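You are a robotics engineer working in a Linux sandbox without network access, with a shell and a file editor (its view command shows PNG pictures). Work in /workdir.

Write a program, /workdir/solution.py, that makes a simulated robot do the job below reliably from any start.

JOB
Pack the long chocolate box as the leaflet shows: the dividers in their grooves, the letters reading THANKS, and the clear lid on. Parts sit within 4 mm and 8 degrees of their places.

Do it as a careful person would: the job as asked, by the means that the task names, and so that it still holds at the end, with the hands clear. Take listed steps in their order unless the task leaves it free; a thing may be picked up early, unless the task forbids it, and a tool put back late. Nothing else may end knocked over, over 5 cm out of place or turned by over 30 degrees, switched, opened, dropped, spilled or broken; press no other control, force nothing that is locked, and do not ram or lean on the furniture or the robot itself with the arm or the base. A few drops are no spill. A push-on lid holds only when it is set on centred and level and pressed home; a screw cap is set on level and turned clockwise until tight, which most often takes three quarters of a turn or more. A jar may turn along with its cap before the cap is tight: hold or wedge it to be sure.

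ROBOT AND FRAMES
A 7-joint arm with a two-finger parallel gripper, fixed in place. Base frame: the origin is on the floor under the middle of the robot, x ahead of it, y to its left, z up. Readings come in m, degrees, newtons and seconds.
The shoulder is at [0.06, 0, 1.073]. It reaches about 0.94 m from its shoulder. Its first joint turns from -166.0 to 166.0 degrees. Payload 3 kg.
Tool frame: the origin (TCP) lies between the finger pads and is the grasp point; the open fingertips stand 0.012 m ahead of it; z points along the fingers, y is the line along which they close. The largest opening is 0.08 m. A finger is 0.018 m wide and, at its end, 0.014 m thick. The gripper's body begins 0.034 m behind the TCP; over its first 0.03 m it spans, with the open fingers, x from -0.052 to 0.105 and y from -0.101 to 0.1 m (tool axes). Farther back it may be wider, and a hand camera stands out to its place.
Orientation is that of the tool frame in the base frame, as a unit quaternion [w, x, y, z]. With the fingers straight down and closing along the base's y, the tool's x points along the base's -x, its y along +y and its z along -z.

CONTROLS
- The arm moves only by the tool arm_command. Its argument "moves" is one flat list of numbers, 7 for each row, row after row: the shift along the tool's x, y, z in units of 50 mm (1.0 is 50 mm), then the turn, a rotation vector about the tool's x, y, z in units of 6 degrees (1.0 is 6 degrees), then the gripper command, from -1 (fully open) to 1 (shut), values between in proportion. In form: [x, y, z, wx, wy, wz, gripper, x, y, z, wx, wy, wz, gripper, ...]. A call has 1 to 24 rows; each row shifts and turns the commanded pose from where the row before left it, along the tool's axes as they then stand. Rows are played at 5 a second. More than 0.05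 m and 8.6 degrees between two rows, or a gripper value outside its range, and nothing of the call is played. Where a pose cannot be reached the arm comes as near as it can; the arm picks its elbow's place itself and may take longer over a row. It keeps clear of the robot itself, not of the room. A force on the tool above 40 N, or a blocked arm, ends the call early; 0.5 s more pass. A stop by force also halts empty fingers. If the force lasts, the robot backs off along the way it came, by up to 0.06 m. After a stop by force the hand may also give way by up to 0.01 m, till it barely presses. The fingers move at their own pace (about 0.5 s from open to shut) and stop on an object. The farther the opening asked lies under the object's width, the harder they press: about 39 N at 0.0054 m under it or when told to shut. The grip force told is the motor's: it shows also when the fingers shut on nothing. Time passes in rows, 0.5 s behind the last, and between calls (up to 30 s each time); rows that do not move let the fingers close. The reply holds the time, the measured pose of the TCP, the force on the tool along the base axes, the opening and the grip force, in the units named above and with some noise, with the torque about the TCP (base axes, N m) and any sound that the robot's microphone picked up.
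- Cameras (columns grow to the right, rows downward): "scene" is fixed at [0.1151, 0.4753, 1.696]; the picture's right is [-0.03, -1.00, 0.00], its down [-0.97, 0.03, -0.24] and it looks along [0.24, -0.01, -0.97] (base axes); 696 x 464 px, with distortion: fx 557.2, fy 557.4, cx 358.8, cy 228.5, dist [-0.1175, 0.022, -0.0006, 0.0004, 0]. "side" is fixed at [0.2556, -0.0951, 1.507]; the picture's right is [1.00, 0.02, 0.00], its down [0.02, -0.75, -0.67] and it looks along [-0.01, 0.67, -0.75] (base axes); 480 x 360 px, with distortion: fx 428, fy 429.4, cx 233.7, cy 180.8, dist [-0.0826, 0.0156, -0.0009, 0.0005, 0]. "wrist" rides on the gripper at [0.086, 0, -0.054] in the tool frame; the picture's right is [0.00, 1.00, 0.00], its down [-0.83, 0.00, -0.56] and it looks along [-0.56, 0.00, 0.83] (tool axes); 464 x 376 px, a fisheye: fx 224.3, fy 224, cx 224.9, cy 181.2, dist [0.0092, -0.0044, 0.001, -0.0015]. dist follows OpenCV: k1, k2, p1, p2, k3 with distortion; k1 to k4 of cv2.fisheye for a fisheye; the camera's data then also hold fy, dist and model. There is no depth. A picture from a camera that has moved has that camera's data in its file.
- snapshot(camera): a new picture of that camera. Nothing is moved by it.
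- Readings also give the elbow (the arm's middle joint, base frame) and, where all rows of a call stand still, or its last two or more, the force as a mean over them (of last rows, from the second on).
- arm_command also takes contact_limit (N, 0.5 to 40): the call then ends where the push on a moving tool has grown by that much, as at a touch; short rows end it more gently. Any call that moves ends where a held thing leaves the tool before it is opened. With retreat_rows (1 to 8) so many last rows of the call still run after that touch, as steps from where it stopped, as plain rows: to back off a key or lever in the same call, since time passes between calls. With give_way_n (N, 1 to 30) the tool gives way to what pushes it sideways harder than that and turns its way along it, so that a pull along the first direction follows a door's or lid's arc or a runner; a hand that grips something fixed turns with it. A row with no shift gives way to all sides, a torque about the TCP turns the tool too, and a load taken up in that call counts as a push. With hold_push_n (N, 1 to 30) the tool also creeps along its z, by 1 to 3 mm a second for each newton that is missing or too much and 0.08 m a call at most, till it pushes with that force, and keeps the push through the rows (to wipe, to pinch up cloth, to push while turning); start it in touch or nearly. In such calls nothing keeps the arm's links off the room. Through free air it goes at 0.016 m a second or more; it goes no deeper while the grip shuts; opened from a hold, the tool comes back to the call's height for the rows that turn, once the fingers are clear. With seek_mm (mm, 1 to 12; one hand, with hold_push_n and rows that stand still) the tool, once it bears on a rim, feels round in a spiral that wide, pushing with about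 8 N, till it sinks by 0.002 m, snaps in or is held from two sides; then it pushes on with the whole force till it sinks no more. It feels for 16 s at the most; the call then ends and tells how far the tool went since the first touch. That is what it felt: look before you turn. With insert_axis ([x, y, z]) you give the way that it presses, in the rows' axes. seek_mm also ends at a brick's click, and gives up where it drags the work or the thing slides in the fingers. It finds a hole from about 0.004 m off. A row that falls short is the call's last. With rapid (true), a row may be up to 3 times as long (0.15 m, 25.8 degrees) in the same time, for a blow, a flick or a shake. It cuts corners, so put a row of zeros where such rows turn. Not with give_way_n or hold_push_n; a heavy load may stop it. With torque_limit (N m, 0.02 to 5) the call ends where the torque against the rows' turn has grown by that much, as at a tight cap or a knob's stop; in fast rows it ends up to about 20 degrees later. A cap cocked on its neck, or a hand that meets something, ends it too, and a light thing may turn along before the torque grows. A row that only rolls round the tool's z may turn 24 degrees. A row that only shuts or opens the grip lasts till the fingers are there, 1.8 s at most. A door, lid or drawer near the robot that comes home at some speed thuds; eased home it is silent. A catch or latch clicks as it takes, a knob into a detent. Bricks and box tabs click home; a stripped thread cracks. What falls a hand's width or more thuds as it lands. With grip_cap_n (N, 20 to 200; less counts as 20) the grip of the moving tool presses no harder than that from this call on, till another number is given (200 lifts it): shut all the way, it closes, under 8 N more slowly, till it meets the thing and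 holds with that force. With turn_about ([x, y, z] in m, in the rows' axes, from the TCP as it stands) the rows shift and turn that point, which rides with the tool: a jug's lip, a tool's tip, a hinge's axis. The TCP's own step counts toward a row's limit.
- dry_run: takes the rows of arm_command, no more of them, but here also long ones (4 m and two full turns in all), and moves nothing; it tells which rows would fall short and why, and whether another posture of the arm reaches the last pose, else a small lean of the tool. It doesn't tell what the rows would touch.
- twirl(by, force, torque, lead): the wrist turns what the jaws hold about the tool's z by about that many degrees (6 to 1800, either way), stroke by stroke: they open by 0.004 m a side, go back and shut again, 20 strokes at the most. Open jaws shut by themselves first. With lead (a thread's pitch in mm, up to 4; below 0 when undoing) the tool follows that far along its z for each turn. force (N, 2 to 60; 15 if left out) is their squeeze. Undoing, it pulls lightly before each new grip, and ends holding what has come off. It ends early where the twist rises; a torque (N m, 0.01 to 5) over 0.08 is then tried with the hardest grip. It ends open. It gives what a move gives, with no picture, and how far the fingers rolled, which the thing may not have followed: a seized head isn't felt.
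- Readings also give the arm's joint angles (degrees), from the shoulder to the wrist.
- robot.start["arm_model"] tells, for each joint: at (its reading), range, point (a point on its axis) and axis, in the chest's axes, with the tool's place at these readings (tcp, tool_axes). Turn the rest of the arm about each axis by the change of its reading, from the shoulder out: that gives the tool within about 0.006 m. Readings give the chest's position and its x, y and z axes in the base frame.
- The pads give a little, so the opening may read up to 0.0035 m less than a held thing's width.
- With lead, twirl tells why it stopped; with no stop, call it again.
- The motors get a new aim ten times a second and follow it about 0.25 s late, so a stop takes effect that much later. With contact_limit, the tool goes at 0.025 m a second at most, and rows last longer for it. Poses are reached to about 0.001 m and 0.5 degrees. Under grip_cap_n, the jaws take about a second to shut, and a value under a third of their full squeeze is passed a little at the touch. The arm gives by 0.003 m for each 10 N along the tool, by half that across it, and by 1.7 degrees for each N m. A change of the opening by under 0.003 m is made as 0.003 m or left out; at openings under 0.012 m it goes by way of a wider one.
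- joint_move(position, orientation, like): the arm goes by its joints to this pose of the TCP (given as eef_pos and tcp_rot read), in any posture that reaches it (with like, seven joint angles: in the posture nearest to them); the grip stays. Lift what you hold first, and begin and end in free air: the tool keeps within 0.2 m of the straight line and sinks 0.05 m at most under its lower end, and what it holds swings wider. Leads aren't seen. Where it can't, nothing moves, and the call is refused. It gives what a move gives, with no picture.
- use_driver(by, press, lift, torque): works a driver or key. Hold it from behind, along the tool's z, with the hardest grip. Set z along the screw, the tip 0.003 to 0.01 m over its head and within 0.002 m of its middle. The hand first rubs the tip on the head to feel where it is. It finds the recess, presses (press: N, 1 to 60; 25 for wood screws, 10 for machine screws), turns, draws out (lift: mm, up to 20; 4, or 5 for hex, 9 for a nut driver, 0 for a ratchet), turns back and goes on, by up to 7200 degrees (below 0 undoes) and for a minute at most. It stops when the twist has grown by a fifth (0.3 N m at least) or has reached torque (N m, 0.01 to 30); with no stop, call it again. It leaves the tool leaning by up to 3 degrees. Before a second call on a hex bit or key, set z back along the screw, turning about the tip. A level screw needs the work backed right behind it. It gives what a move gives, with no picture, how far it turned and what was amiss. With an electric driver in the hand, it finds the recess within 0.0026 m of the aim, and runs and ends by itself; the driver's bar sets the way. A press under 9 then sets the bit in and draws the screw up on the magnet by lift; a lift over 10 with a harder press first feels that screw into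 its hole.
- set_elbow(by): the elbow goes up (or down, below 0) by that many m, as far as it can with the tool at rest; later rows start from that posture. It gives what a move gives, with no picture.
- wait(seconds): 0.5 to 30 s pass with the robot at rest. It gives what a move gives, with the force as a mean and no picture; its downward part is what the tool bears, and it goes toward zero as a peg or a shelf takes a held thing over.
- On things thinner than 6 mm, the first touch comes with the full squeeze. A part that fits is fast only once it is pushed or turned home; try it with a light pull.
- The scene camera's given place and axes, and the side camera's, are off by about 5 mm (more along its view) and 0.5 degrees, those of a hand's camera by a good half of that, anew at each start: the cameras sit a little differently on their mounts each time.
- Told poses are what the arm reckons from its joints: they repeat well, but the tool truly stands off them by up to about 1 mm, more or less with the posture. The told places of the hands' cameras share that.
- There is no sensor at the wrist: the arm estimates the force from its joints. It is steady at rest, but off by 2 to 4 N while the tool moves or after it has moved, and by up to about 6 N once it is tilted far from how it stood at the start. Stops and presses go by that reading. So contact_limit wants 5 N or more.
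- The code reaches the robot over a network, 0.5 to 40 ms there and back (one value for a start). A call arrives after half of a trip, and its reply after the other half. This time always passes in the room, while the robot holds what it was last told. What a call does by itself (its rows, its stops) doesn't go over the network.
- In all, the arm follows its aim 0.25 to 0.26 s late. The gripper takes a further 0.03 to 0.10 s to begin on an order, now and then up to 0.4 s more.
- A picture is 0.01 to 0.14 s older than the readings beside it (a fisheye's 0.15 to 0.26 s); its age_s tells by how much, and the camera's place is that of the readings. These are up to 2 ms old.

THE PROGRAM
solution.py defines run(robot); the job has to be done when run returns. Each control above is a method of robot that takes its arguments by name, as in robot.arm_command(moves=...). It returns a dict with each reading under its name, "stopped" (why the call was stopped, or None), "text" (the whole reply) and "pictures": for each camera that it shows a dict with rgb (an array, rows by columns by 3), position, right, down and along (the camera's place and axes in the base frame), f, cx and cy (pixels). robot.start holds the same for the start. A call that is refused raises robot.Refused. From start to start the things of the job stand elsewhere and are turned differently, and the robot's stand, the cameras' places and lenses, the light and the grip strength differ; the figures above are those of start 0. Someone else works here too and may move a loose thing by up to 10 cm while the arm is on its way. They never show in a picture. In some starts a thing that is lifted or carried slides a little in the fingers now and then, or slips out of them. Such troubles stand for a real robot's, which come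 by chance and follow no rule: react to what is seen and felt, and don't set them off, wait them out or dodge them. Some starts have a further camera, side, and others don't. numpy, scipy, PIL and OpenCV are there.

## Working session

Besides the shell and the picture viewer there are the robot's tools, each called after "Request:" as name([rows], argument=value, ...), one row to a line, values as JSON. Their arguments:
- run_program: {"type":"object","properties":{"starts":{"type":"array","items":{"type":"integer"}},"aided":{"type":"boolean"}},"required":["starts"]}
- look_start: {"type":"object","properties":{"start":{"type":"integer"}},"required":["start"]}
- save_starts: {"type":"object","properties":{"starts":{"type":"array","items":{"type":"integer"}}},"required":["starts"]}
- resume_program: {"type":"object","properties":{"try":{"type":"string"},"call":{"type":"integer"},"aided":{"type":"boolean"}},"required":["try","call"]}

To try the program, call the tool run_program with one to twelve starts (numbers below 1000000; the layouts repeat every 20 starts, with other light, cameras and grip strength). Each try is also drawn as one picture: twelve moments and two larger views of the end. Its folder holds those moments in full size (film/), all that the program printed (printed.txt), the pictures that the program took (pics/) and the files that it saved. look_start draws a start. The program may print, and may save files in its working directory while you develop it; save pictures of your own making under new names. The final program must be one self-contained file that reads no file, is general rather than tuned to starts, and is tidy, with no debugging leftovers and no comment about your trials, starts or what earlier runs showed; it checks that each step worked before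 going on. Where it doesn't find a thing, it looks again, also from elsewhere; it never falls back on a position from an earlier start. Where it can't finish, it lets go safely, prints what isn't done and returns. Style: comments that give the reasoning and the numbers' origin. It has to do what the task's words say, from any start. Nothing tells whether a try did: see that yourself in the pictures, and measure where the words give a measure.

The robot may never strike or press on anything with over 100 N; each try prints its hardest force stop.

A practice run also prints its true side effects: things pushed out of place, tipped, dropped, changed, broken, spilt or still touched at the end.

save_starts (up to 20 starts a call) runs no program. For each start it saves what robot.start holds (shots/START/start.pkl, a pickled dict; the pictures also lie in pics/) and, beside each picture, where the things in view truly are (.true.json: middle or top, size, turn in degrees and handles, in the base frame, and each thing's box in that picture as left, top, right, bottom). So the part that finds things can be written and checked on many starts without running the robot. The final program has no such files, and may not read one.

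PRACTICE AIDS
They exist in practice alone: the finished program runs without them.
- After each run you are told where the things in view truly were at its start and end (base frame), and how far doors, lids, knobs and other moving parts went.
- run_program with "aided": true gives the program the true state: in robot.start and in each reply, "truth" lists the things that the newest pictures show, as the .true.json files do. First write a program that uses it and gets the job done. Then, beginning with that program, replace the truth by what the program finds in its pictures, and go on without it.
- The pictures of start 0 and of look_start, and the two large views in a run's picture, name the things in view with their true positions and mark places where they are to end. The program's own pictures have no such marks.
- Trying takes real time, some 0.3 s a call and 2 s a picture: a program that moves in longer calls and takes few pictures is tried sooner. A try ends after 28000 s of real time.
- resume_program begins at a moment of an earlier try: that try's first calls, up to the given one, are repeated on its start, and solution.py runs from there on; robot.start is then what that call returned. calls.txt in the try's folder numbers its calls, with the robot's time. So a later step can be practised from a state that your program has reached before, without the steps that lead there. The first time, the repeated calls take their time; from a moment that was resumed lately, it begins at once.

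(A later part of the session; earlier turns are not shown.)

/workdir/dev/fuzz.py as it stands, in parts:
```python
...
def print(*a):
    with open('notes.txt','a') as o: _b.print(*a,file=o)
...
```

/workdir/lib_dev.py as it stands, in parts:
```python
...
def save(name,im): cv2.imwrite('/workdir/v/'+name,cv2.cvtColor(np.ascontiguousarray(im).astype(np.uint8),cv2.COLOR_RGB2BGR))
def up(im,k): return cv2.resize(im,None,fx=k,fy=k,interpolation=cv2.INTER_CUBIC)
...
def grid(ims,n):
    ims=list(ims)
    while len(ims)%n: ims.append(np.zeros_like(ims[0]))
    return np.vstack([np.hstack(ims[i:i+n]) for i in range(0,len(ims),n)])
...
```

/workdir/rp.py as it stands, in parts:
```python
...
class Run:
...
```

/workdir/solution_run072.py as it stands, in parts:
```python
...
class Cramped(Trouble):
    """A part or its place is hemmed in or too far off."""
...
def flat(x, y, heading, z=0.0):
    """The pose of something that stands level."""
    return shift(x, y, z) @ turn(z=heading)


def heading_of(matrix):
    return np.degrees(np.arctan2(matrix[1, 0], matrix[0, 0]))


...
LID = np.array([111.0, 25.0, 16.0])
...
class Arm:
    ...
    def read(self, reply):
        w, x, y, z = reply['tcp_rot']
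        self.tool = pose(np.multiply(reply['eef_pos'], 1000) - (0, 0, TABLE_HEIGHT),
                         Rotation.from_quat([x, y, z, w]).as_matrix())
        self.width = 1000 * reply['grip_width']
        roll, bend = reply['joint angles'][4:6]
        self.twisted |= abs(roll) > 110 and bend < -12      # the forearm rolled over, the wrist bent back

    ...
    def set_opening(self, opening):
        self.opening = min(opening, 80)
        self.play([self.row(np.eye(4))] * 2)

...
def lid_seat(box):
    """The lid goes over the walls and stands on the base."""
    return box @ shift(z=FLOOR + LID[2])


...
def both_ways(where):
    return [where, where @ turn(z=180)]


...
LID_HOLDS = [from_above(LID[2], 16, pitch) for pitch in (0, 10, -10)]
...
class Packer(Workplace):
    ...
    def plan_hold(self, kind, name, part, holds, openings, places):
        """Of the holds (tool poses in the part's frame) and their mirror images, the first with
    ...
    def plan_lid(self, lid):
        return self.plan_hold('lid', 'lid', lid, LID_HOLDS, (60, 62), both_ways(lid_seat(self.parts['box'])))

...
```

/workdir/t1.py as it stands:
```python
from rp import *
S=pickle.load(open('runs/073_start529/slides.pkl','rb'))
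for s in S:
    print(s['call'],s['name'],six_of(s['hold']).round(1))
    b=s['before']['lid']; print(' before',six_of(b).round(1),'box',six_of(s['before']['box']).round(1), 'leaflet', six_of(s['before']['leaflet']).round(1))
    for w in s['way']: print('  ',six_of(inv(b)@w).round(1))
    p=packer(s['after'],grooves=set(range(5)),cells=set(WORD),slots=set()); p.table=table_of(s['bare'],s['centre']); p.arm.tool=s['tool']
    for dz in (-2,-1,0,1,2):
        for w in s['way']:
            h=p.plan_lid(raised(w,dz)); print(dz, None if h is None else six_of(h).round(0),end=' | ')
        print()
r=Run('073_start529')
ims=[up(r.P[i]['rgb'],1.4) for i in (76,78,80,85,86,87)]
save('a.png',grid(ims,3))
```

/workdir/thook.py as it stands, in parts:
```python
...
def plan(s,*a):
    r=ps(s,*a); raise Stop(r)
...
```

```bash
cd /workdir && grep -n "def save" -A3 lib_dev.py; grep -n "^class Surroundings" -B32 -A32 solution.py; cat dev/slides.py
```

```text
4:def save(name,im): cv2.imwrite('/workdir/v/'+name,cv2.cvtColor(np.ascontiguousarray(im).astype(np.uint8),cv2.COLOR_RGB2BGR))
5-def up(im,k): return cv2.resize(im,None,fx=k,fy=k,interpolation=cv2.INTER_CUBIC)
6-from scipy.spatial.transform import Rotation as Rot
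7-def Rq(q): return Rot.from_quat([q[1],q[2],q[3],q[0]]).as_matrix()
1114-    return behind + 88 * inward / np.linalg.norm(inward)
1115-
1116-
1117-def in_reach(tool):
1118-    """A quick test, with the links of the arm's model: 327 and 393 mm. Folded, they put the wrist
1119-    205 mm from the shoulder; the hand tips outward by 33 degrees past the forearm at the most."""
1120-    radius, towards, _, spin, _, _ = polar(tool)
1121-    wrist = wrist_of(tool) - SHOULDER
1122-    span = np.linalg.norm(wrist)
1123-    if not (205 < span < 712 and 85 < spin < 380):
1124-        return False
1125-    bend = np.arccos((393 ** 2 + span ** 2 - 327 ** 2) / (2 * 393 * span))
1126-    forearm = 12 + np.degrees(bend - np.arcsin(wrist[2] / span))
1127-    dip = np.degrees(np.arccos(tool[:3, 2] @ flat(0, 0, towards)[:3, 0]))
1128-    # The hand has to stay 100 mm from the middle of the robot's base.
1129-    return dip > forearm - 28 and (
1130-        radius > 300 or np.linalg.norm(apply(tool, HAND)[:, :2] - SHOULDER[:2], axis=1).min() > 100)
1131-
1132-
1133-# What stands out behind the fingers: the body, the camera on its bracket, and the flange.
1134-HAND = np.vstack([Block((-34, -101, -110), (34, 101, -34)).surface(12),
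1135-                  Block((-52, -45, -90), (105, 45, -34)).surface(12),
1136-                  Block((-50, -50, -260), (50, 50, -110)).surface(35)])
1137-# The wrist and the end of the forearm, around the wrist's centre: x points away from the robot.
1138-FOREARM = Block((-200, -130, -60), (60, 130, 60)).surface(30)
1139-
1140-
1141-@lru_cache(None)
1142-def finger_points(opening):
1143-    return np.vstack([block.surface(6) for block in hand_blocks(opening)[1:]])
1144-
1145-
1146:class Surroundings:
1147-    """What the hand has to keep clear of: low things, the tall leaflet, the parts being worked on,
1148-    which only the fingers may come near, and whatever stands beside the table."""
1149-
1150-    def __init__(self, low, tall, worked, table):
1151-        self.low, self.tall, self.worked, self.table = low, tall, worked, table
1152-
1153-    def clear(self, tool, opening, held=None):
1154-        body, fingers = apply(tool, HAND), apply(tool, finger_points(opening))
1155-        points = np.vstack([body, fingers] + ([held.moved(tool).surface(10)] if held else []))
1156-        # Low down, the hand juts out over the edge by no more than it takes to get a letter there.
1157-        if self.table and self.table.overhang(points[points[:, 2] < 160]).max(initial=0) > 115:
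1158-            return False
1159-        wrist = wrist_of(tool)
1160-        forearm = apply(flat(*wrist[:2], azimuth(wrist), wrist[2]), FOREARM)
1161-        # The leaflet is given more room than the rest, since it is only measured from afar.
1162-        tests = ((self.low, points[points[:, 2] < 50], 2), (self.worked, body[body[:, 2] < 50], 2),
1163-                 (self.tall, np.vstack([points, forearm]), 7))
1164-        return fingers[:, 2].min() > 1 and body[:, 2].min() > 6 and all(
1165-            block.gap(near).min(initial=99) > room for blocks, near, room in tests for block in blocks)
1166-
1167-
1168-GRIP_FORCE = 20         # N, the gentlest grip there is: the parts are card, chocolate and thin plastic
1169-TOUCH = 9               # N; less than 8 is mistaken for a contact when the arm changes direction
1170-EMPTY = 0.7             # the opening of shut fingers reads 0.2, and 1.5 on a divider
1171-CARRY_HEIGHT = 72       # of the TCP; what it holds then passes 12 mm over the tallest loose part
1172-ABOVE_ALL = 310         # from this height on it passes over the 265 mm of the leaflet too
1173-
1174-
1175-class Arm:
1176-    """Moves the tool to poses. It ends some 0.5 mm off the commanded one; about half of such a miss
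1177-    lasts and half is chance, so the next move takes out half of it."""
1178-
_ps=Packer.plan_slide
def plan_slide(self,name,*a):
    r=_ps(self,name,*a); print('slide',name,six_of(inv(self.parts[name])@r[1][-1]).round()[[0,1,5]],'hold',polar(self.parts[name]@r[0]).round(),'call',_CALL[0]); return r
Packer.plan_slide=plan_slide
_ml=Packer.measure_letter
def ml(self,l):
    a=self.parts[l]; r=_ml(self,l)
    if abs(heading_of(a))>1e-6: print('   ',l,'off',(r[0]-a)[:3,3].round(1),round((heading_of(r[0]@resting_face(r[0]))-heading_of(a)+45)%90-45))
    return r
Packer.measure_letter=ml
```

View /workdir/v/a.png

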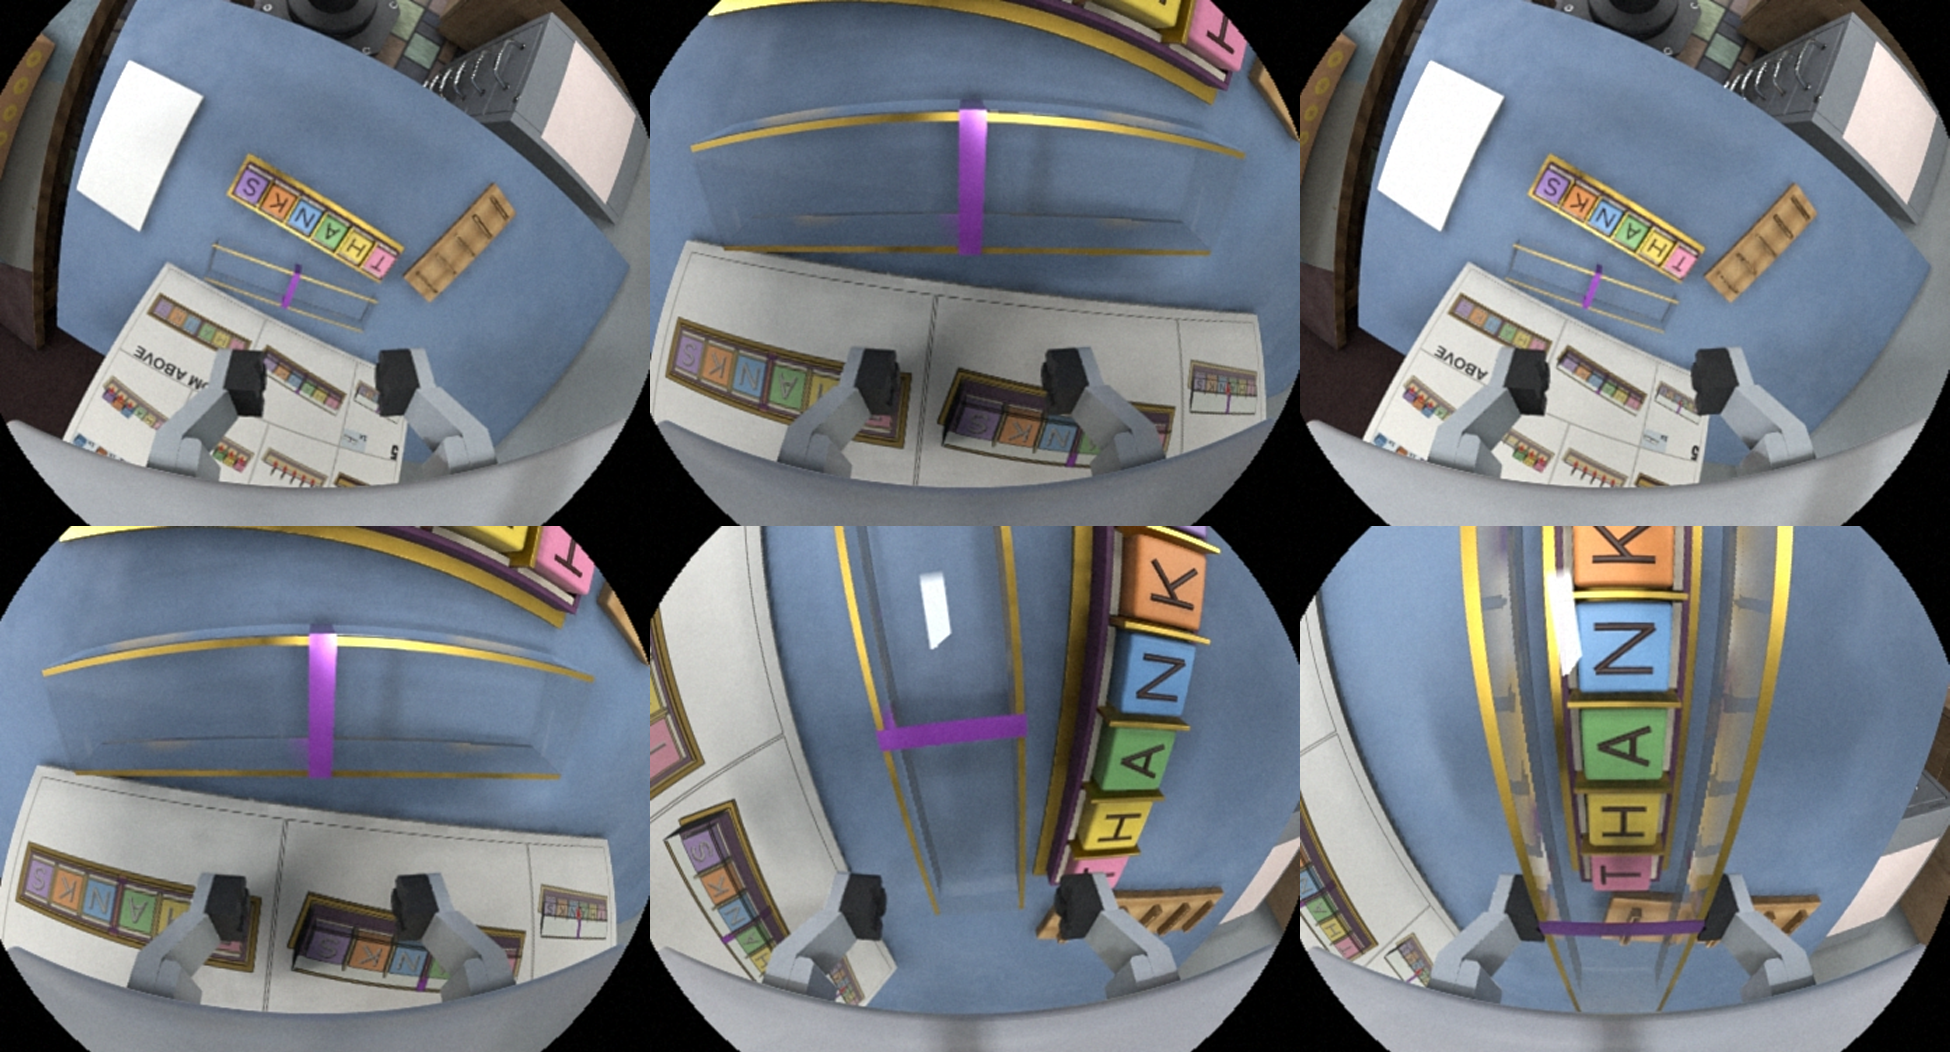

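```bash
cd /workdir && cat > t2.py <<'EOF'
from rp import *
r=Run('072_start529'); n=len(r.P); print(n)
ims=[]
for i in range(n-24,n):
    im=up(r.P[i]['rgb'],0.7).copy(); cv2.putText(im,str(i),(4,16),0,.55,(255,255,0),1); ims.append(im)
save('b.png',grid(ims,6))
EOF
python t2.py; grep -h "free_lid/slide" runs/0[5-7]*/trace.txt | grep -v "descend\|lift" | cut -c1-210 | tail -40
```

```text
100
446 pic88 arm_command place_lid/fetch_lid/free_lid/slide/move rows=13 t=584.6 p=[0.4669, 0.5969, 0.7531] f=[-0.8, -1.6, -0.1] w=0.0501 J5=[69, 54, -15, 89, 21, 29, -7]   
872 pic195 arm_command place_lid/fetch_lid/free_lid/slide/move rows=18 t=1069.2 p=[0.3304, 0.587, 0.7651] f=[0.5, 0.7, 0.2] w=0.05 J5=[38, 49, 28, 101, -35, 39, 49]   
404 pic83 arm_command place_lid/fetch_lid/free_lid/slide/move rows=14 t=496.1 p=[0.4165, 0.6417, 0.7524] f=[2.6, -0.8, 1.0] w=0.05 J5=[53, 56, 9, 86, -18, 31, 24]   
399 pic83 arm_command place_lid/fetch_lid/free_lid/slide/move rows=13 t=491.3 p=[0.4509, 0.6213, 0.7533] f=[-0.3, -2.5, -1.8] w=0.0501 J5=[49, 56, 10, 85, -19, 31, 25]   
457 pic98 arm_command place_lid/fetch_lid/free_lid/slide/move rows=18 t=545.9 p=[0.3623, 0.554, 0.766] f=[1.4, -0.8, -0.2] w=0.0502 J5=[42, 44, 19, 106, -24, 34, 8]   
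353 pic76 arm_command place_lid/fetch_lid/free_lid/slide/move rows=10 t=417.9 p=[0.6953, 0.1904, 0.7521] f=[-0.2, -2.3, -0.2] w=0.05 J5=[-1, 50, 19, 97, -24, 37, 30]   
377 pic79 arm_command place_lid/fetch_lid/free_lid/slide/move rows=14 t=464.5 p=[0.4107, 0.5744, 0.7527] f=[-0.2, -1.4, -2.1] w=0.0502 J5=[54, 47, 5, 103, -14, 22, 21]   
444 pic94 arm_command place_lid/fetch_lid/free_lid/slide/move rows=14 t=537.7 p=[0.5563, 0.1511, 0.7538] f=[-0.9, 1.3, 1.7] w=0.05 J5=[1, 33, 10, 132, -49, 8, 54]   
438 pic94 arm_command place_lid/fetch_lid/free_lid/slide/move rows=13 t=527.1 p=[0.603, 0.0902, 0.7543] f=[-0.7, 1.3, 0.1] w=0.0499 J5=[135, -52, -131, 123, -82, 34, 64]   
432 pic86 arm_command place_lid/fetch_lid/free_lid/slide/move rows=9 t=557.0 p=[0.4467, 0.6146, 0.7502] f=[0.0, -1.1, -3.9] w=0.0501 J5=[68, 58, -13, 78, 16, 46, 0]   
432 pic90 arm_command place_lid/fetch_lid/free_lid/slide/move rows=10 t=516.6 p=[0.3755, 0.5796, 0.7515] f=[-0.7, 0.7, 0.0] w=0.0503 J5=[55, 47, 7, 99, -9, 35, 17]   
396 pic82 arm_command place_lid/fetch_lid/free_lid/slide/move rows=11 t=479.0 p=[0.4916, 0.5666, 0.7646] f=[0.1, -2.9, 5.3] w=0.0498 J5=[59, 54, -8, 84, 9, 43, 3]   
397 pic82 arm_command place_lid/fetch_lid/free_lid/slide/move rows=15 t=482.6 p=[0.4463, 0.5641, 0.765] f=[0.0, -1.6, -0.7] w=0.0501 J5=[63, 49, -9, 93, 10, 39, 4]   
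424 pic87 arm_command place_lid/fetch_lid/free_lid/slide/move rows=14 t=510.0 p=[0.5563, 0.1497, 0.754] f=[0.2, 2.3, 0.9] w=0.05 J5=[36, 33, -13, 134, 33, 5, -10]   
484 pic103 arm_command place_lid/fetch_lid/free_lid/slide/move rows=16 t=587.7 p=[0.5969, 0.0758, 0.7527] f=[0.0, 0.2, -0.6] w=0.0501 J5=[127, -57, -125, 124, -88, 40, 65]   
354 pic75 arm_command place_lid/fetch_lid/free_lid/slide/slide/move rows=10 t=414.7 p=[0.5191, -0.3336, 0.7517] f=[0.4, 0.4, -0.1] w=0.0502 J5=[-62, 40, 24, 119, -34, 28, 28]   
378 pic78 arm_command place_lid/fetch_lid/free_lid/slide/slide/move rows=12 t=463.4 p=[0.3141, 0.6308, 0.7645] f=[-0.9, 4.5, 4.3] w=0.0499 J5=[59, 49, 10, 94, -13, 39, 26]   
379 pic78 arm_command place_lid/fetch_lid/free_lid/slide/slide/move rows=24 t=464.3 p=[0.3136, 0.6309, 0.7645] f=[-2.4, 4.4, -0.3] w=0.0499 J5=[59, 49, 10, 94, -13, 39, 26] stopped in row 3: the force on the to
406 pic85 arm_command place_lid/fetch_lid/free_lid/slide/slide/move rows=12 t=495.4 p=[0.3148, 0.6298, 0.7645] f=[-0.4, 3.4, 0.6] w=0.0499 J5=[59, 49, 10, 94, -12, 39, 25] stopped in row 12: the force on the to
407 pic85 arm_command place_lid/fetch_lid/free_lid/slide/slide/move rows=11 t=498.1 p=[0.3117, 0.6021, 0.7651] f=[-1.6, 3.8, -0.2] w=0.0499 J5=[60, 44, 8, 101, -10, 35, 35]   
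```

View /workdir/v/b.png

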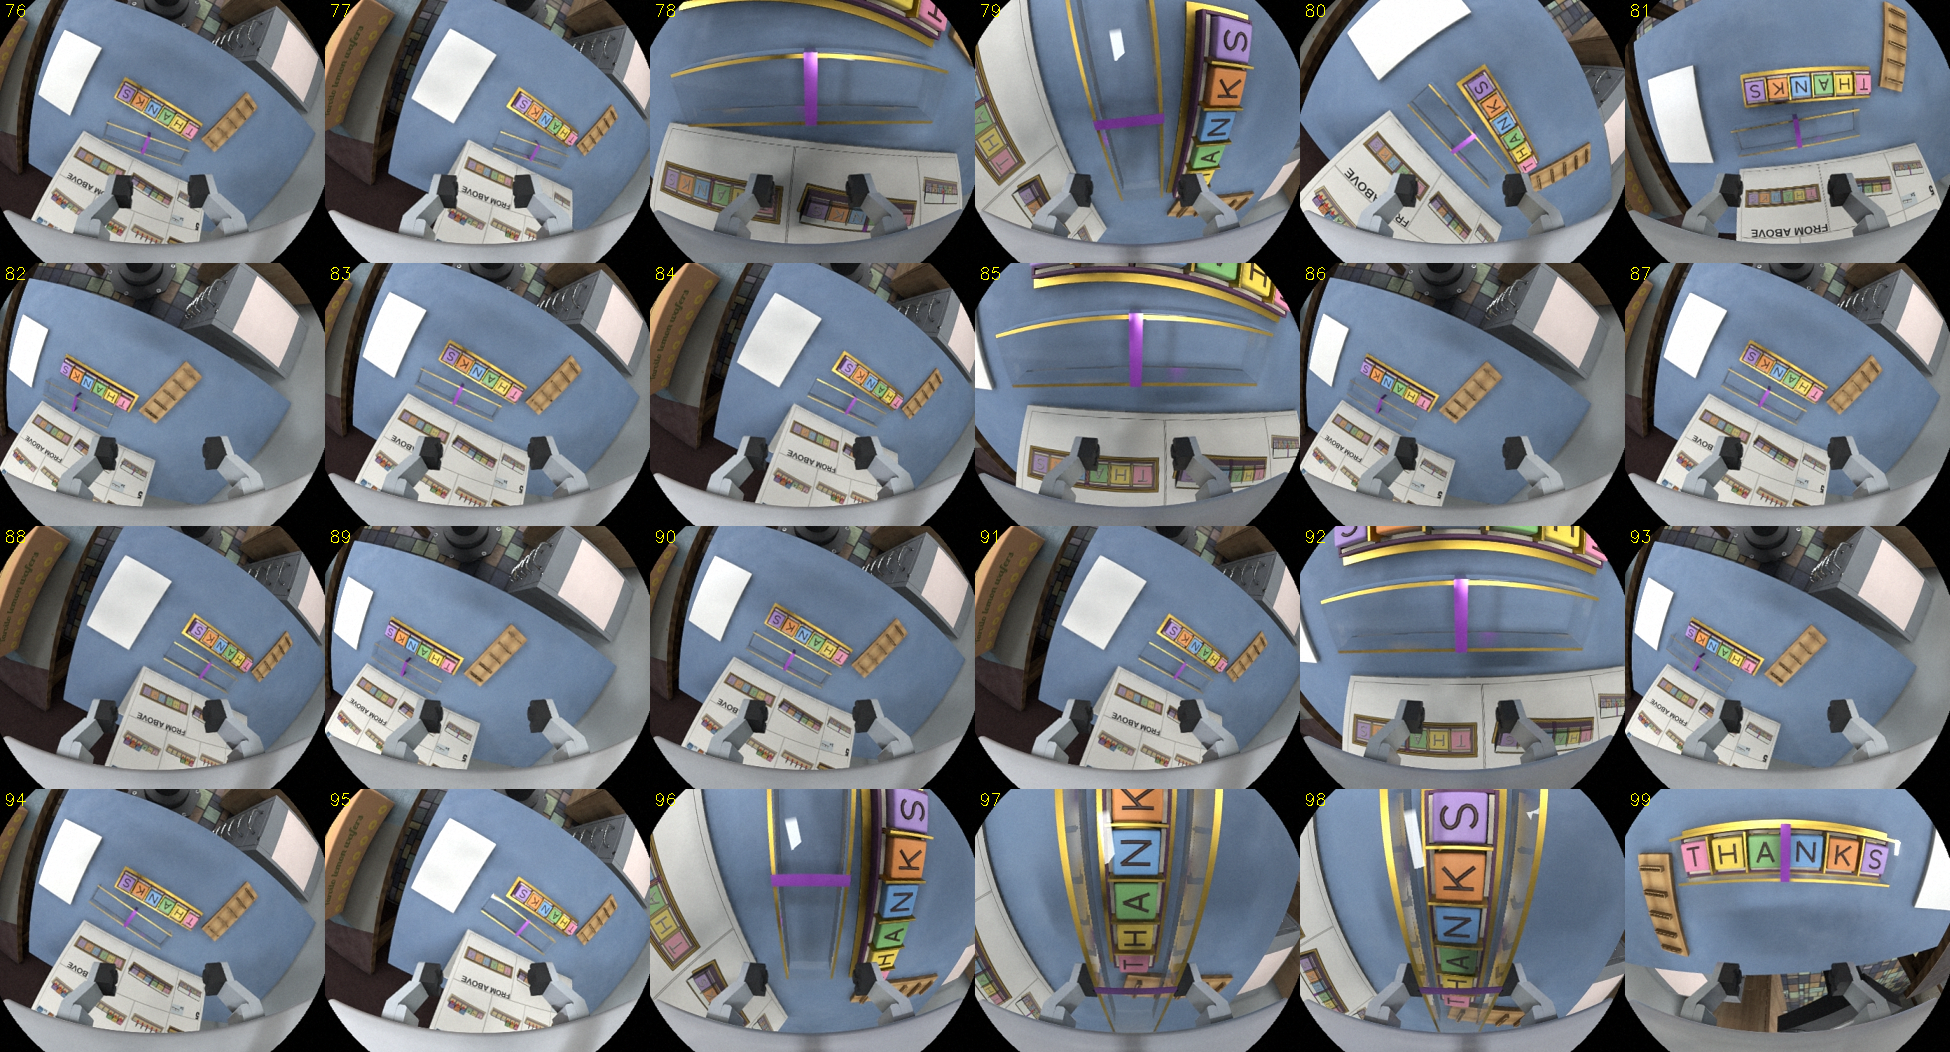

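```bash
cd /workdir && cat > solution.py <<'EOF'
def run(robot):
    print(robot.start['text'])
    print(robot.start.get('arm_model'))
    print(robot.wait(seconds=0.5)['text'])
    robot.snapshot(camera='scene')
EOF
grep -B6 -A3 "near the robot" runs/030_start124/trace.txt | cut -c1-260; grep -l "was blocked" runs/*/printed.txt; grep -h "was blocked" runs/*/printed.txt | cut -c1-150 | sed 's/row [0-9]*//' | sort | uniq -c
```

```text
287 pic61 arm_command place_letter/fetch_letter/take_letter/pick/move rows=6 t=320.6 p=[0.3383, -0.0258, 0.7452] f=[-1.5, 0.7, 1.5] w=0.042   
      miss [ 0.2 -0.2  0.2 -0.   0.1  0.1]
288 pic61 arm_command place_letter/fetch_letter/take_letter/pick/take/set_opening rows=2 t=322.6 p=[0.3383, -0.0259, 0.7451] f=[-1.4, 0.9, 1.4] w=0.0296   
289 pic61 arm_command place_letter/fetch_letter/take_letter/lift/move rows=5 t=324.1 p=[0.3386, -0.0256, 0.7949] f=[-1.5, -0.8, -2.6] w=0.0296   
      miss [ 0.2 -0.4  0.1  0.   0.   0. ]
290 pic61 dry_run place_letter/fetch_letter/set_down/lower/go/way_to/accepts rows=11 t=None p=None f=None w=None   
291 pic61 arm_command place_letter/fetch_letter/set_down/lower/go/move rows=24 t=325.7 p=[0.3398, -0.0264, 0.7951] f=[1.7, 0.7, -0.9] w=0.0296 stopped in row 6: the arm was blocked (arm near the robot's body); the commanded pose is now the measured one  
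      miss [  5.1   0.1   5.5 -64.5  -6.3 159.5]
292 pic61 dry_run recover/put_back/set_down/lower/go/way_to/accepts rows=2 t=None p=None f=None w=None   
293 pic61 arm_command recover/put_back/set_down/lower/go/move rows=5 t=327.2 p=[0.3388, -0.0254, 0.7952] f=[-0.6, 1.8, 0.1] w=0.0296   
runs/030_start124/printed.txt
runs/048_start245/printed.txt
runs/072_start525/printed.txt
      3 Trouble: the arm stopped: stopped in : the arm was blocked (arm near the robot's body); the commanded pose is now the measured one.
```

Request:
resume_program(try="072_start525", call=159)

```text
start 525: the program ran to its end; ended at 180 s after 2 calls; force stops 0; side effects: ch t is still touched; picture: runs/074_start525/film.png
truly, at the start (base frame, m): long chocolate box middle [0.394, -0.182, 0.729], turned -65.0 degrees; card divider middle [0.523, -0.041, 0.743], turned -149.0 degrees; card divider middle [0.541, -0.072, 0.743], turned -149.0 degrees; card divider middle [0.56, -0.102, 0.743], turned -149.0 degrees; card divider middle [0.579, -0.133, 0.743], turned -149.0 degrees; card divider middle [0.598, -0.164, 0.743], turned -149.0 degrees; pink letter chocolate middle [0.151, -0.29, 0.732], turned -153.0 degrees; yellow letter chocolate middle [0.177, -0.229, 0.732], turned -4.0 degrees; green letter chocolate middle [0.271, -0.244, 0.732], turned 60.0 degrees; blue letter chocolate middle [0.38, -0.494, 0.732], turned -7.0 degrees; orange letter chocolate middle [0.217, -0.464, 0.736], turned -140.0 degrees; purple letter chocolate middle [0.394, -0.327, 0.732], turned 138.0 degrees; clear chocolate box lid middle [0.505, -0.32, 0.736], turned -131.0 degrees; setting board middle [0.256, -0.391, 0.724], turned -134.0 degrees; chocolate leaflet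 middle [0.618, -0.443, 0.853], turned -135.0 degrees; divider rack middle [0.56, -0.102, 0.729], turned -149.0 degrees
truly, at the end (base frame, m): long chocolate box middle [0.398, -0.181, 0.729], turned -65.0 degrees; card divider middle [0.368, -0.117, 0.737], turned -155.0 degrees; card divider middle [0.382, -0.149, 0.737], turned -155.0 degrees; card divider middle [0.398, -0.181, 0.737], turned -155.0 degrees; card divider middle [0.413, -0.214, 0.737], turned -155.0 degrees; card divider middle [0.428, -0.246, 0.737], turned -155.0 degrees; pink letter chocolate middle [0.333, -0.08, 0.782], turned -72.0 degrees; yellow letter chocolate middle [0.177, -0.229, 0.732], turned -4.0 degrees; green letter chocolate middle [0.271, -0.244, 0.732], turned 60.0 degrees; blue letter chocolate middle [0.38, -0.494, 0.732], turned -7.0 degrees; orange letter chocolate middle [0.217, -0.464, 0.736], turned -140.0 degrees; purple letter chocolate middle [0.394, -0.327, 0.732], turned 138.0 degrees; clear chocolate box lid middle [0.505, -0.32, 0.736], turned -131.0 degrees; divider rack middle [0.56, -0.102, 0.729], turned -148.0 degrees; setting board middle [0.256, -0.391, 0.724], turned -134.0 degrees
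time_s: 179.5
eef_pos: [0.3331, -0.0792, 0.7965]
tcp_rot: [0.001, 0.81, -0.586, 0.001]
force: [-0.2, 1.8, 0.1]
moment: [-0.11, -0.09, -0.12]
grip_width: 0.0291
gripper_force: 19.6
joint angles: [-59.0, 4.9, 31.1, 172.5, -39.3, 4.1, -97.1]
elbow: [0.1469, -0.0621, 1.3821]
joints allow a turn about the tool's z of: [220.0, 0.0]
chest position: [-0.0002, 0.0003, 1.0731]
chest axes: [[1.0, 0.0001, 0.0003], [-0.0001, 1.0, -0.0001], [-0.0003, 0.0001, 1.0]]
stops so far: 1
stopped in row 13: the arm was blocked (arm near the robot's body); the commanded pose is now the measured one
{'at': [-51.8, -11.86, -2.05, 147.67, -0.62, 44.13, -53.39], 'range': [[-164.0, 164.0], [-99.0, 99.0], [-164.0, 164.0], [6.0, 174.0], [-164.0, 164.0], [-33.0, 179.0], [-209.0, 119.0]], 'point': [[0.06, 0.0, 0.0], [0.06, 0.0, 0.0], [0.0198, 0.051, 0.3093], [0.0674, -0.0142, 0.3262], [0.2617, -0.277, 0.1083], [0.2617, -0.277, 0.1083], [0.3143, -0.3477, 0.0014]], 'axis': [[0.0, 0.0, 1.0], [0.7858, 0.6184, 0.0], [-0.1271, 0.1615, 0.9787], [0.8069, 0.5906, 0.0073], [0.4159, -0.5593, -0.7171], [0.8024, 0.5968, -0.0002], [0.0004, -0.0009, -1.0]], 'slides': [False, False, False, False, False, False, False], 'tcp': [0.3143, -0.3478, -0.0986], 'tool_axes': [[-1.0, -0.0006, -0.0004], [-0.0006, 1.0, -0.0009], [0.0004, -0.0009, -1.0]]}
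time_s: 180.5
eef_pos: [0.3332, -0.0796, 0.7962]
tcp_rot: [0.0, 0.81, -0.587, 0.0]
force: [0.4, 1.7, -0.3]
mean force: [0.36, 1.67, -0.46]
moment: [-0.06, -0.02, -0.13]
grip_width: 0.0291
gripper_force: 19.0
joint angles: [-59.1, 5.0, 31.1, 172.5, -39.2, 4.1, -97.1]
elbow: [0.1469, -0.0621, 1.3821]
chest position: [0.0001, 0.0001, 1.0731]
chest axes: [[1.0, 0.0, 0.0], [0.0, 1.0, 0.0], [0.0, 0.0, 1.0]]
stops so far: 1
```

```bash
cd /workdir && cat > solution.py <<'EOF'
def show(tag, r):
    print(tag, r['time_s'], r['eef_pos'], r['force'], r['moment'], r['joint angles'], (r.get('stopped') or '')[:70])
def run(robot):
    print(robot.start['text'])
    g = 1 - 50 / 40
    for i in range(3):
        show('wait', robot.wait(seconds=0.5))
    show('still', robot.arm_command(moves=[0, 0, 0, 0, 0, 0, g] * 2, contact_limit=18, grip_cap_n=20))
    for i in range(4):
        show('side', robot.arm_command(moves=[1 / 50, -3.7 / 50, 0, 0, 0, 0.1, g] * 2, contact_limit=18, grip_cap_n=20))
EOF
```

```text
(no output)
```

Request:
resume_program(try="073_start529", call=378)

```text
start 529: the program ran to its end; ended at 471 s after 8 calls; force stops 0; side effects: ch lid is still touched; picture: runs/075_start529/film.png
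truly, at the start (base frame, m): long chocolate box middle [0.254, 0.562, 0.729], turned -51.0 degrees; card divider middle [0.021, 0.622, 0.743], turned -61.0 degrees; card divider middle [0.052, 0.639, 0.743], turned -61.0 degrees; card divider middle [0.084, 0.656, 0.743], turned -61.0 degrees; card divider middle [0.115, 0.674, 0.743], turned -61.0 degrees; card divider middle [0.147, 0.691, 0.743], turned -61.0 degrees; pink letter chocolate middle [0.631, 0.562, 0.732], turned 58.0 degrees; yellow letter chocolate middle [0.15, 0.459, 0.732], turned -134.0 degrees; green letter chocolate middle [0.484, 0.472, 0.74], turned 132.0 degrees; blue letter chocolate middle [0.277, 0.319, 0.732], turned 69.0 degrees; orange letter chocolate middle [0.231, 0.389, 0.732], turned 27.0 degrees; purple letter chocolate middle [0.441, 0.443, 0.74], turned 95.0 degrees; clear chocolate box lid middle [0.315, 0.629, 0.736], turned -40.0 degrees; setting board middle [0.452, 0.378, 0.724], turned -52.0 degrees
truly, at the end (base frame, m): long chocolate box middle [0.256, 0.563, 0.729], turned -51.0 degrees; card divider middle [0.211, 0.617, 0.737], turned -141.0 degrees; card divider middle [0.233, 0.59, 0.737], turned -141.0 degrees; card divider middle [0.255, 0.562, 0.737], turned -141.0 degrees; card divider middle [0.278, 0.535, 0.737], turned -141.0 degrees; card divider middle [0.301, 0.507, 0.737], turned -141.0 degrees; pink letter chocolate middle [0.2, 0.631, 0.736], turned -51.0 degrees; yellow letter chocolate middle [0.222, 0.603, 0.736], turned -51.0 degrees; green letter chocolate middle [0.245, 0.575, 0.736], turned -51.0 degrees; blue letter chocolate middle [0.267, 0.548, 0.736], turned 130.0 degrees; orange letter chocolate middle [0.29, 0.521, 0.736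], turned -51.0 degrees; purple letter chocolate middle [0.313, 0.493, 0.736], turned 129.0 degrees; clear chocolate box lid middle [0.328, 0.607, 0.736], turned -43.0 degrees; chocolate leaflet middle [0.406, 0.767, 0.853], turned -49.0 degrees; divider rack middle [0.08, 0.654, 0.729], turned -62.0 degrees; setting board middle [0.452, 0.378, 0.724], turned -52.0 degrees
truly, parts that move: top small-parts cabinet drawer slides from 0 (shut) to 315 (open) mm: 0 at the start, 0 to 0 on the way, 0 at the end
time_s: 463.4
eef_pos: [0.3143, 0.631, 0.7644]
tcp_rot: [0.001, -0.416, 0.909, 0.0]
force: [-0.9, 4.5, 4.3]
moment: [-0.45, -0.09, -0.14]
grip_width: 0.0499
gripper_force: 0.1
joint angles: [58.7, 48.8, 10.4, 93.7, -12.6, 38.6, 26.3]
elbow: [0.1991, 0.2561, 1.2199]
joints allow a turn about the tool's z of: [120.0, -260.0]
chest position: [-0.0001, -0.0001, 1.0729]
chest axes: [[1.0, 0.0, 0.0], [0.0, 1.0, 0.0001], [0.0, -0.0001, 1.0]]
wait 464.4 [0.3143, 0.631, 0.7644] [-1.0, 4.5, 4.3] [-0.44, -0.1, -0.14] [58.7, 48.8, 10.4, 93.7, -12.6, 38.6, 26.3] 
wait 465.4 [0.3143, 0.631, 0.7644] [-0.8, 4.6, 4.2] [-0.45, -0.09, -0.12] [58.7, 48.8, 10.4, 93.7, -12.6, 38.6, 26.3] 
wait 466.4 [0.3143, 0.631, 0.7644] [-0.9, 4.6, 4.3] [-0.44, -0.09, -0.14] [58.7, 48.8, 10.4, 93.7, -12.6, 38.6, 26.3] 
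still 467.3 [0.3143, 0.631, 0.7644] [-1.1, 4.5, 4.3] [-0.44, -0.11, -0.15] [58.7, 48.8, 10.4, 93.7, -12.6, 38.6, 26.3] 
side 468.3 [0.3177, 0.6244, 0.7645] [-1.2, 2.6, 6.2] [-0.27, 0.0, -0.21] [58.2, 48.0, 10.3, 95.0, -12.5, 37.9, 26.6] 
side 469.2 [0.3219, 0.6185, 0.7644] [-1.4, 2.6, 3.7] [-0.02, 0.07, -0.1] [57.9, 47.4, 10.0, 96.2, -12.3, 37.2, 27.3] 
side 470.1 [0.326, 0.6114, 0.7643] [-0.6, 1.9, 4.7] [0.16, 0.07, -0.17] [57.4, 46.8, 9.7, 97.3, -11.8, 36.9, 27.9] 
side 471.0 [0.3303, 0.6045, 0.7644] [-0.4, 2.9, 6.0] [-0.09, 0.19, -0.2] [57.0, 46.1, 9.5, 98.6, -11.6, 36.2, 28.4]
```

```bash
cd /workdir && cat > solution.py <<'EOF'
def show(tag, r):
    print(tag, r['time_s'], r['eef_pos'], r['force'], r['moment'], r['joint angles'], (r.get('stopped') or '')[:70])
def run(robot):
    g = 1 - 50 / 40
    for i in range(8):
        s = (-1) ** i
        rows = [0.2 * s / 50, -0.2 * s / 50, 0, 0, 0.01 * s, 0, g] + [s * 0.9 / 50, -s * 3.4 / 50, 0, 0, 0, s * 0.1, g] * 10
        show('side', robot.arm_command(moves=rows, contact_limit=18, grip_cap_n=20))
EOF
```

```text
(no output)
```

Request:
resume_program(try="073_start529", call=378)

```text
start 529: the program ran to its end; ended at 485 s after 8 calls; force stops 0; side effects: ch lid is still touched; picture: runs/076_start529/film.png
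truly, at the start (base frame, m): long chocolate box middle [0.254, 0.562, 0.729], turned -51.0 degrees; card divider middle [0.021, 0.622, 0.743], turned -61.0 degrees; card divider middle [0.052, 0.639, 0.743], turned -61.0 degrees; card divider middle [0.084, 0.656, 0.743], turned -61.0 degrees; card divider middle [0.115, 0.674, 0.743], turned -61.0 degrees; card divider middle [0.147, 0.691, 0.743], turned -61.0 degrees; pink letter chocolate middle [0.631, 0.562, 0.732], turned 58.0 degrees; yellow letter chocolate middle [0.15, 0.459, 0.732], turned -134.0 degrees; green letter chocolate middle [0.484, 0.472, 0.74], turned 132.0 degrees; blue letter chocolate middle [0.277, 0.319, 0.732], turned 69.0 degrees; orange letter chocolate middle [0.231, 0.389, 0.732], turned 27.0 degrees; purple letter chocolate middle [0.441, 0.443, 0.74], turned 95.0 degrees; clear chocolate box lid middle [0.315, 0.629, 0.736], turned -40.0 degrees; setting board middle [0.452, 0.378, 0.724], turned -52.0 degrees
truly, at the end (base frame, m): long chocolate box middle [0.256, 0.563, 0.729], turned -51.0 degrees; card divider middle [0.211, 0.617, 0.737], turned -141.0 degrees; card divider middle [0.233, 0.59, 0.737], turned -141.0 degrees; card divider middle [0.255, 0.562, 0.737], turned -141.0 degrees; card divider middle [0.278, 0.535, 0.737], turned -141.0 degrees; card divider middle [0.301, 0.507, 0.737], turned -141.0 degrees; pink letter chocolate middle [0.2, 0.631, 0.736], turned -51.0 degrees; yellow letter chocolate middle [0.222, 0.603, 0.736], turned -51.0 degrees; green letter chocolate middle [0.245, 0.575, 0.736], turned -51.0 degrees; blue letter chocolate middle [0.267, 0.548, 0.736], turned 130.0 degrees; orange letter chocolate middle [0.29, 0.521, 0.736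], turned -51.0 degrees; purple letter chocolate middle [0.313, 0.493, 0.736], turned 129.0 degrees; clear chocolate box lid middle [0.325, 0.623, 0.736], turned -40.0 degrees; chocolate leaflet middle [0.406, 0.767, 0.853], turned -49.0 degrees; divider rack middle [0.08, 0.654, 0.729], turned -62.0 degrees; setting board middle [0.452, 0.378, 0.724], turned -52.0 degrees
side 466.1 [0.3327, 0.6013, 0.7647] [0.3, 4.6, 2.5] [-0.3, 0.01, -0.2] [56.9, 45.8, 9.2, 99.3, -11.4, 35.7, 29.2] 
side 468.8 [0.3151, 0.6307, 0.7644] [0.6, 0.9, 5.9] [0.07, -0.03, -0.15] [58.6, 48.8, 10.5, 93.5, -12.7, 38.9, 26.2] 
side 471.5 [0.3327, 0.6009, 0.7645] [-2.7, 1.0, 4.4] [0.02, -0.1, -0.11] [56.8, 45.8, 9.3, 99.3, -11.4, 35.8, 29.2] 
side 474.2 [0.3147, 0.6309, 0.7645] [1.0, -0.5, 8.1] [-0.08, -0.01, -0.17] [58.5, 48.9, 10.6, 93.4, -12.7, 38.9, 26.1] 
side 477.0 [0.333, 0.6013, 0.7646] [-3.8, 3.5, 5.1] [-0.1, -0.15, -0.02] [56.7, 45.8, 9.4, 99.1, -11.5, 35.9, 29.0] 
side 479.7 [0.3152, 0.6308, 0.7646] [0.0, -1.4, 7.4] [0.08, -0.16, -0.05] [58.5, 48.9, 10.6, 93.4, -12.7, 38.9, 26.2] 
side 482.4 [0.3329, 0.6015, 0.7645] [-1.6, 2.7, 3.9] [0.07, -0.06, -0.12] [56.8, 45.9, 9.4, 99.1, -11.5, 35.9, 29.3] 
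side 485.1 [0.3156, 0.6313, 0.7644] [-1.0, 0.5, 7.9] [-0.05, -0.28, -0.11] [58.5, 49.0, 10.6, 93.2, -12.8, 39.0, 26.2]
```

```bash
cd /workdir && python build.py && grep -n "self.plan_[a-z_]*(" solution.py; sed -n 2059,2080p solution.py; grep -n "def plan_lid(" -A12 src/h_pack.py
```

```text
2004:                hold, way = self.plan_slide('box', [BOX_HOLDS], 58, serves)
2028:        hold, way = self.plan_slide('lid', (behind, on_top), 50, lambda lid: self.plan_lid(lid) is not None)
2052:                hold, way = self.plan_slide(letter, [on_top], 4, serves)
2061:        return self.plan_hold('divider', 'rack', slot(rack, source), CARD_HOLDS, (14, 14), places)
2066:        if self.plan_divider(self.parts['rack'], source, index) is None:
2068:            hold, way = self.plan_slide('rack', [RACK_HOLDS], 74, lambda rack: all(
2069:                self.plan_divider(rack, i, index) is not None for i in self.slots))
2072:        hold = self.plan_divider(self.parts['rack'], source, index)
2178:            plan = self.plan_by_faces(card)
2183:            plan = self.plan_by_edges(card)
2229:        return self.plan_hold('letter', letter, where, LETTER_HOLDS, (42, 38), self.letter_places(letter))
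2249:        return (self.plan_letter(letter, rest) is not None
2293:            hold = self.plan_letter(letter, where) if read and not self.aloft(where) else None
2297:            hold, drops = self.plan_shift(letter, where)
2316:        return self.plan_hold('lid', 'lid', lid, LID_HOLDS, (60, 62), both_ways(lid_seat(self.parts['box'])))
2319:        if self.plan_lid(self.parts['lid']) is None:
2321:        hold = self.plan_lid(self.parts['lid'])
2351:                if self.can_take('lid', goal, square) and self.plan_lid(raised(strip, LID[2])) is not None:
2367:            way = lying and self.plan_roll(lid)
2375:                hold, grip, goal = self.plan_lid_shift(lid)
    def plan_divider(self, rack, source, index):
        places = both_ways(groove(self.parts['box'], index))
        return self.plan_hold('divider', 'rack', slot(rack, source), CARD_HOLDS, (14, 14), places)

    def fetch_divider(self, index):
        """Take the nearest divider; if it is too far off or under the leaflet, draw the rack nearer."""
        source = min(self.slots, key=lambda i: polar(slot(self.parts['rack'], i))[0])
        if self.plan_divider(self.parts['rack'], source, index) is None:
            self.survey()
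            hold, way = self.plan_slide('rack', [RACK_HOLDS], 74, lambda rack: all(
                self.plan_divider(rack, i, index) is not None for i in self.slots))
            self.rack_home = self.rack_home or (hold, self.parts['rack'])
            self.draw('rack', hold, way[-1])
        hold = self.plan_divider(self.parts['rack'], source, index)
        if hold is None:
            raise Trouble('no divider is in reach')
        self.arm.set_opening(14)
        rack = self.refit('rack', self.look_over(slot(self.parts['rack'], source) @ hold))
        self.pick('divider', slot(rack, source), hold)
        self.slots.remove(source)
        self.lift()

655:    def plan_lid(self, lid):
656-        return self.plan_hold('lid', 'lid', lid, LID_HOLDS, (60, 62), both_ways(lid_seat(self.parts['box'])))
657-
658-    def fetch_lid(self):
659-        if self.plan_lid(self.parts['lid']) is None:
660-            self.free_lid()
661-        hold = self.plan_lid(self.parts['lid'])
662-        self.arm.set_opening(60)
663-        lid = self.refit('lid', self.look_over(self.parts['lid'] @ hold))
664-        self.pick('lid', lid, hold)
665-        self.lift()
666-
667-    def plan_roll(self, lid):
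```

```bash
cd /workdir && python - <<'EOF'
p='src/h_pack.py'; s=open(p).read()
old="""    def plan_lid(self, lid):
        return self.plan_hold('lid', 'lid', lid, LID_HOLDS, (60, 62), both_ways(lid_seat(self.parts['box'])))
"""
new="""    def plan_lid(self, lid):
        \"\"\"At its nominal height, lest the 1 mm noise of the measured one undo a tight plan.\"\"\"
        lid = flat(*lid[:2, 3], heading_of(lid), LID[2])
        return self.plan_hold('lid', 'lid', lid, LID_HOLDS, (60, 62), both_ways(lid_seat(self.parts['box'])))
"""
assert s.count(old)==1; s=s.replace(old,new)
old="""        hold = self.plan_lid(self.parts['lid'])
        self.arm.set_opening(60)
"""
new="""        hold = self.plan_lid(self.parts['lid'])
        if hold is None:
            raise Cramped('lid')
        self.arm.set_opening(60)
"""
assert s.count(old)==1; s=s.replace(old,new)
open(p,'w').write(s)
EOF
python build.py && python lint.py | head -3 && diff solution.py solution_run072.py; python t1.py | tail -6
```

```text
2495 lines; long: [] trailing: []
unused run
[(2462, "print(f'Trouble: {trouble}.')"), (2492, 'def run(robot):'), (2494, 'print(f\'Not done: {", ".join(undone)}.\' if undone else \'The box is packed.\')')]
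2316,2317d2315
<         """At its nominal height, lest the 1 mm noise of the measured one undo a tight plan."""
<         lid = flat(*lid[:2, 3], heading_of(lid), LID[2])
2324,2325d2321
<         if hold is None:
<             raise Cramped('lid')
   [ 15.8 -22.4   1.    0.   -0.  -11.8]
-2 None | -2 None | -2 [  0.   0.  12. 180.   0.   0.] | -2 [  0.   0.  12. 180.   0.   0.] | 
-1 None | -1 None | -1 [  0.   0.  12. 180.   0.   0.] | -1 [  0.   0.  12. 180.   0.   0.] | 
0 None | 0 None | 0 [  0.   0.  12. 180.   0.   0.] | 0 [  0.   0.  12. 180.   0.   0.] | 
1 None | 1 None | 1 [  0.   0.  12. 180.   0.   0.] | 1 [  0.   0.  12. 180.   0.   0.] | 
2 None | 2 None | 2 [  0.   0.  12. 180.   0.   0.] | 2 [  0.   0.  12. 180.   0.   0.] | 
```

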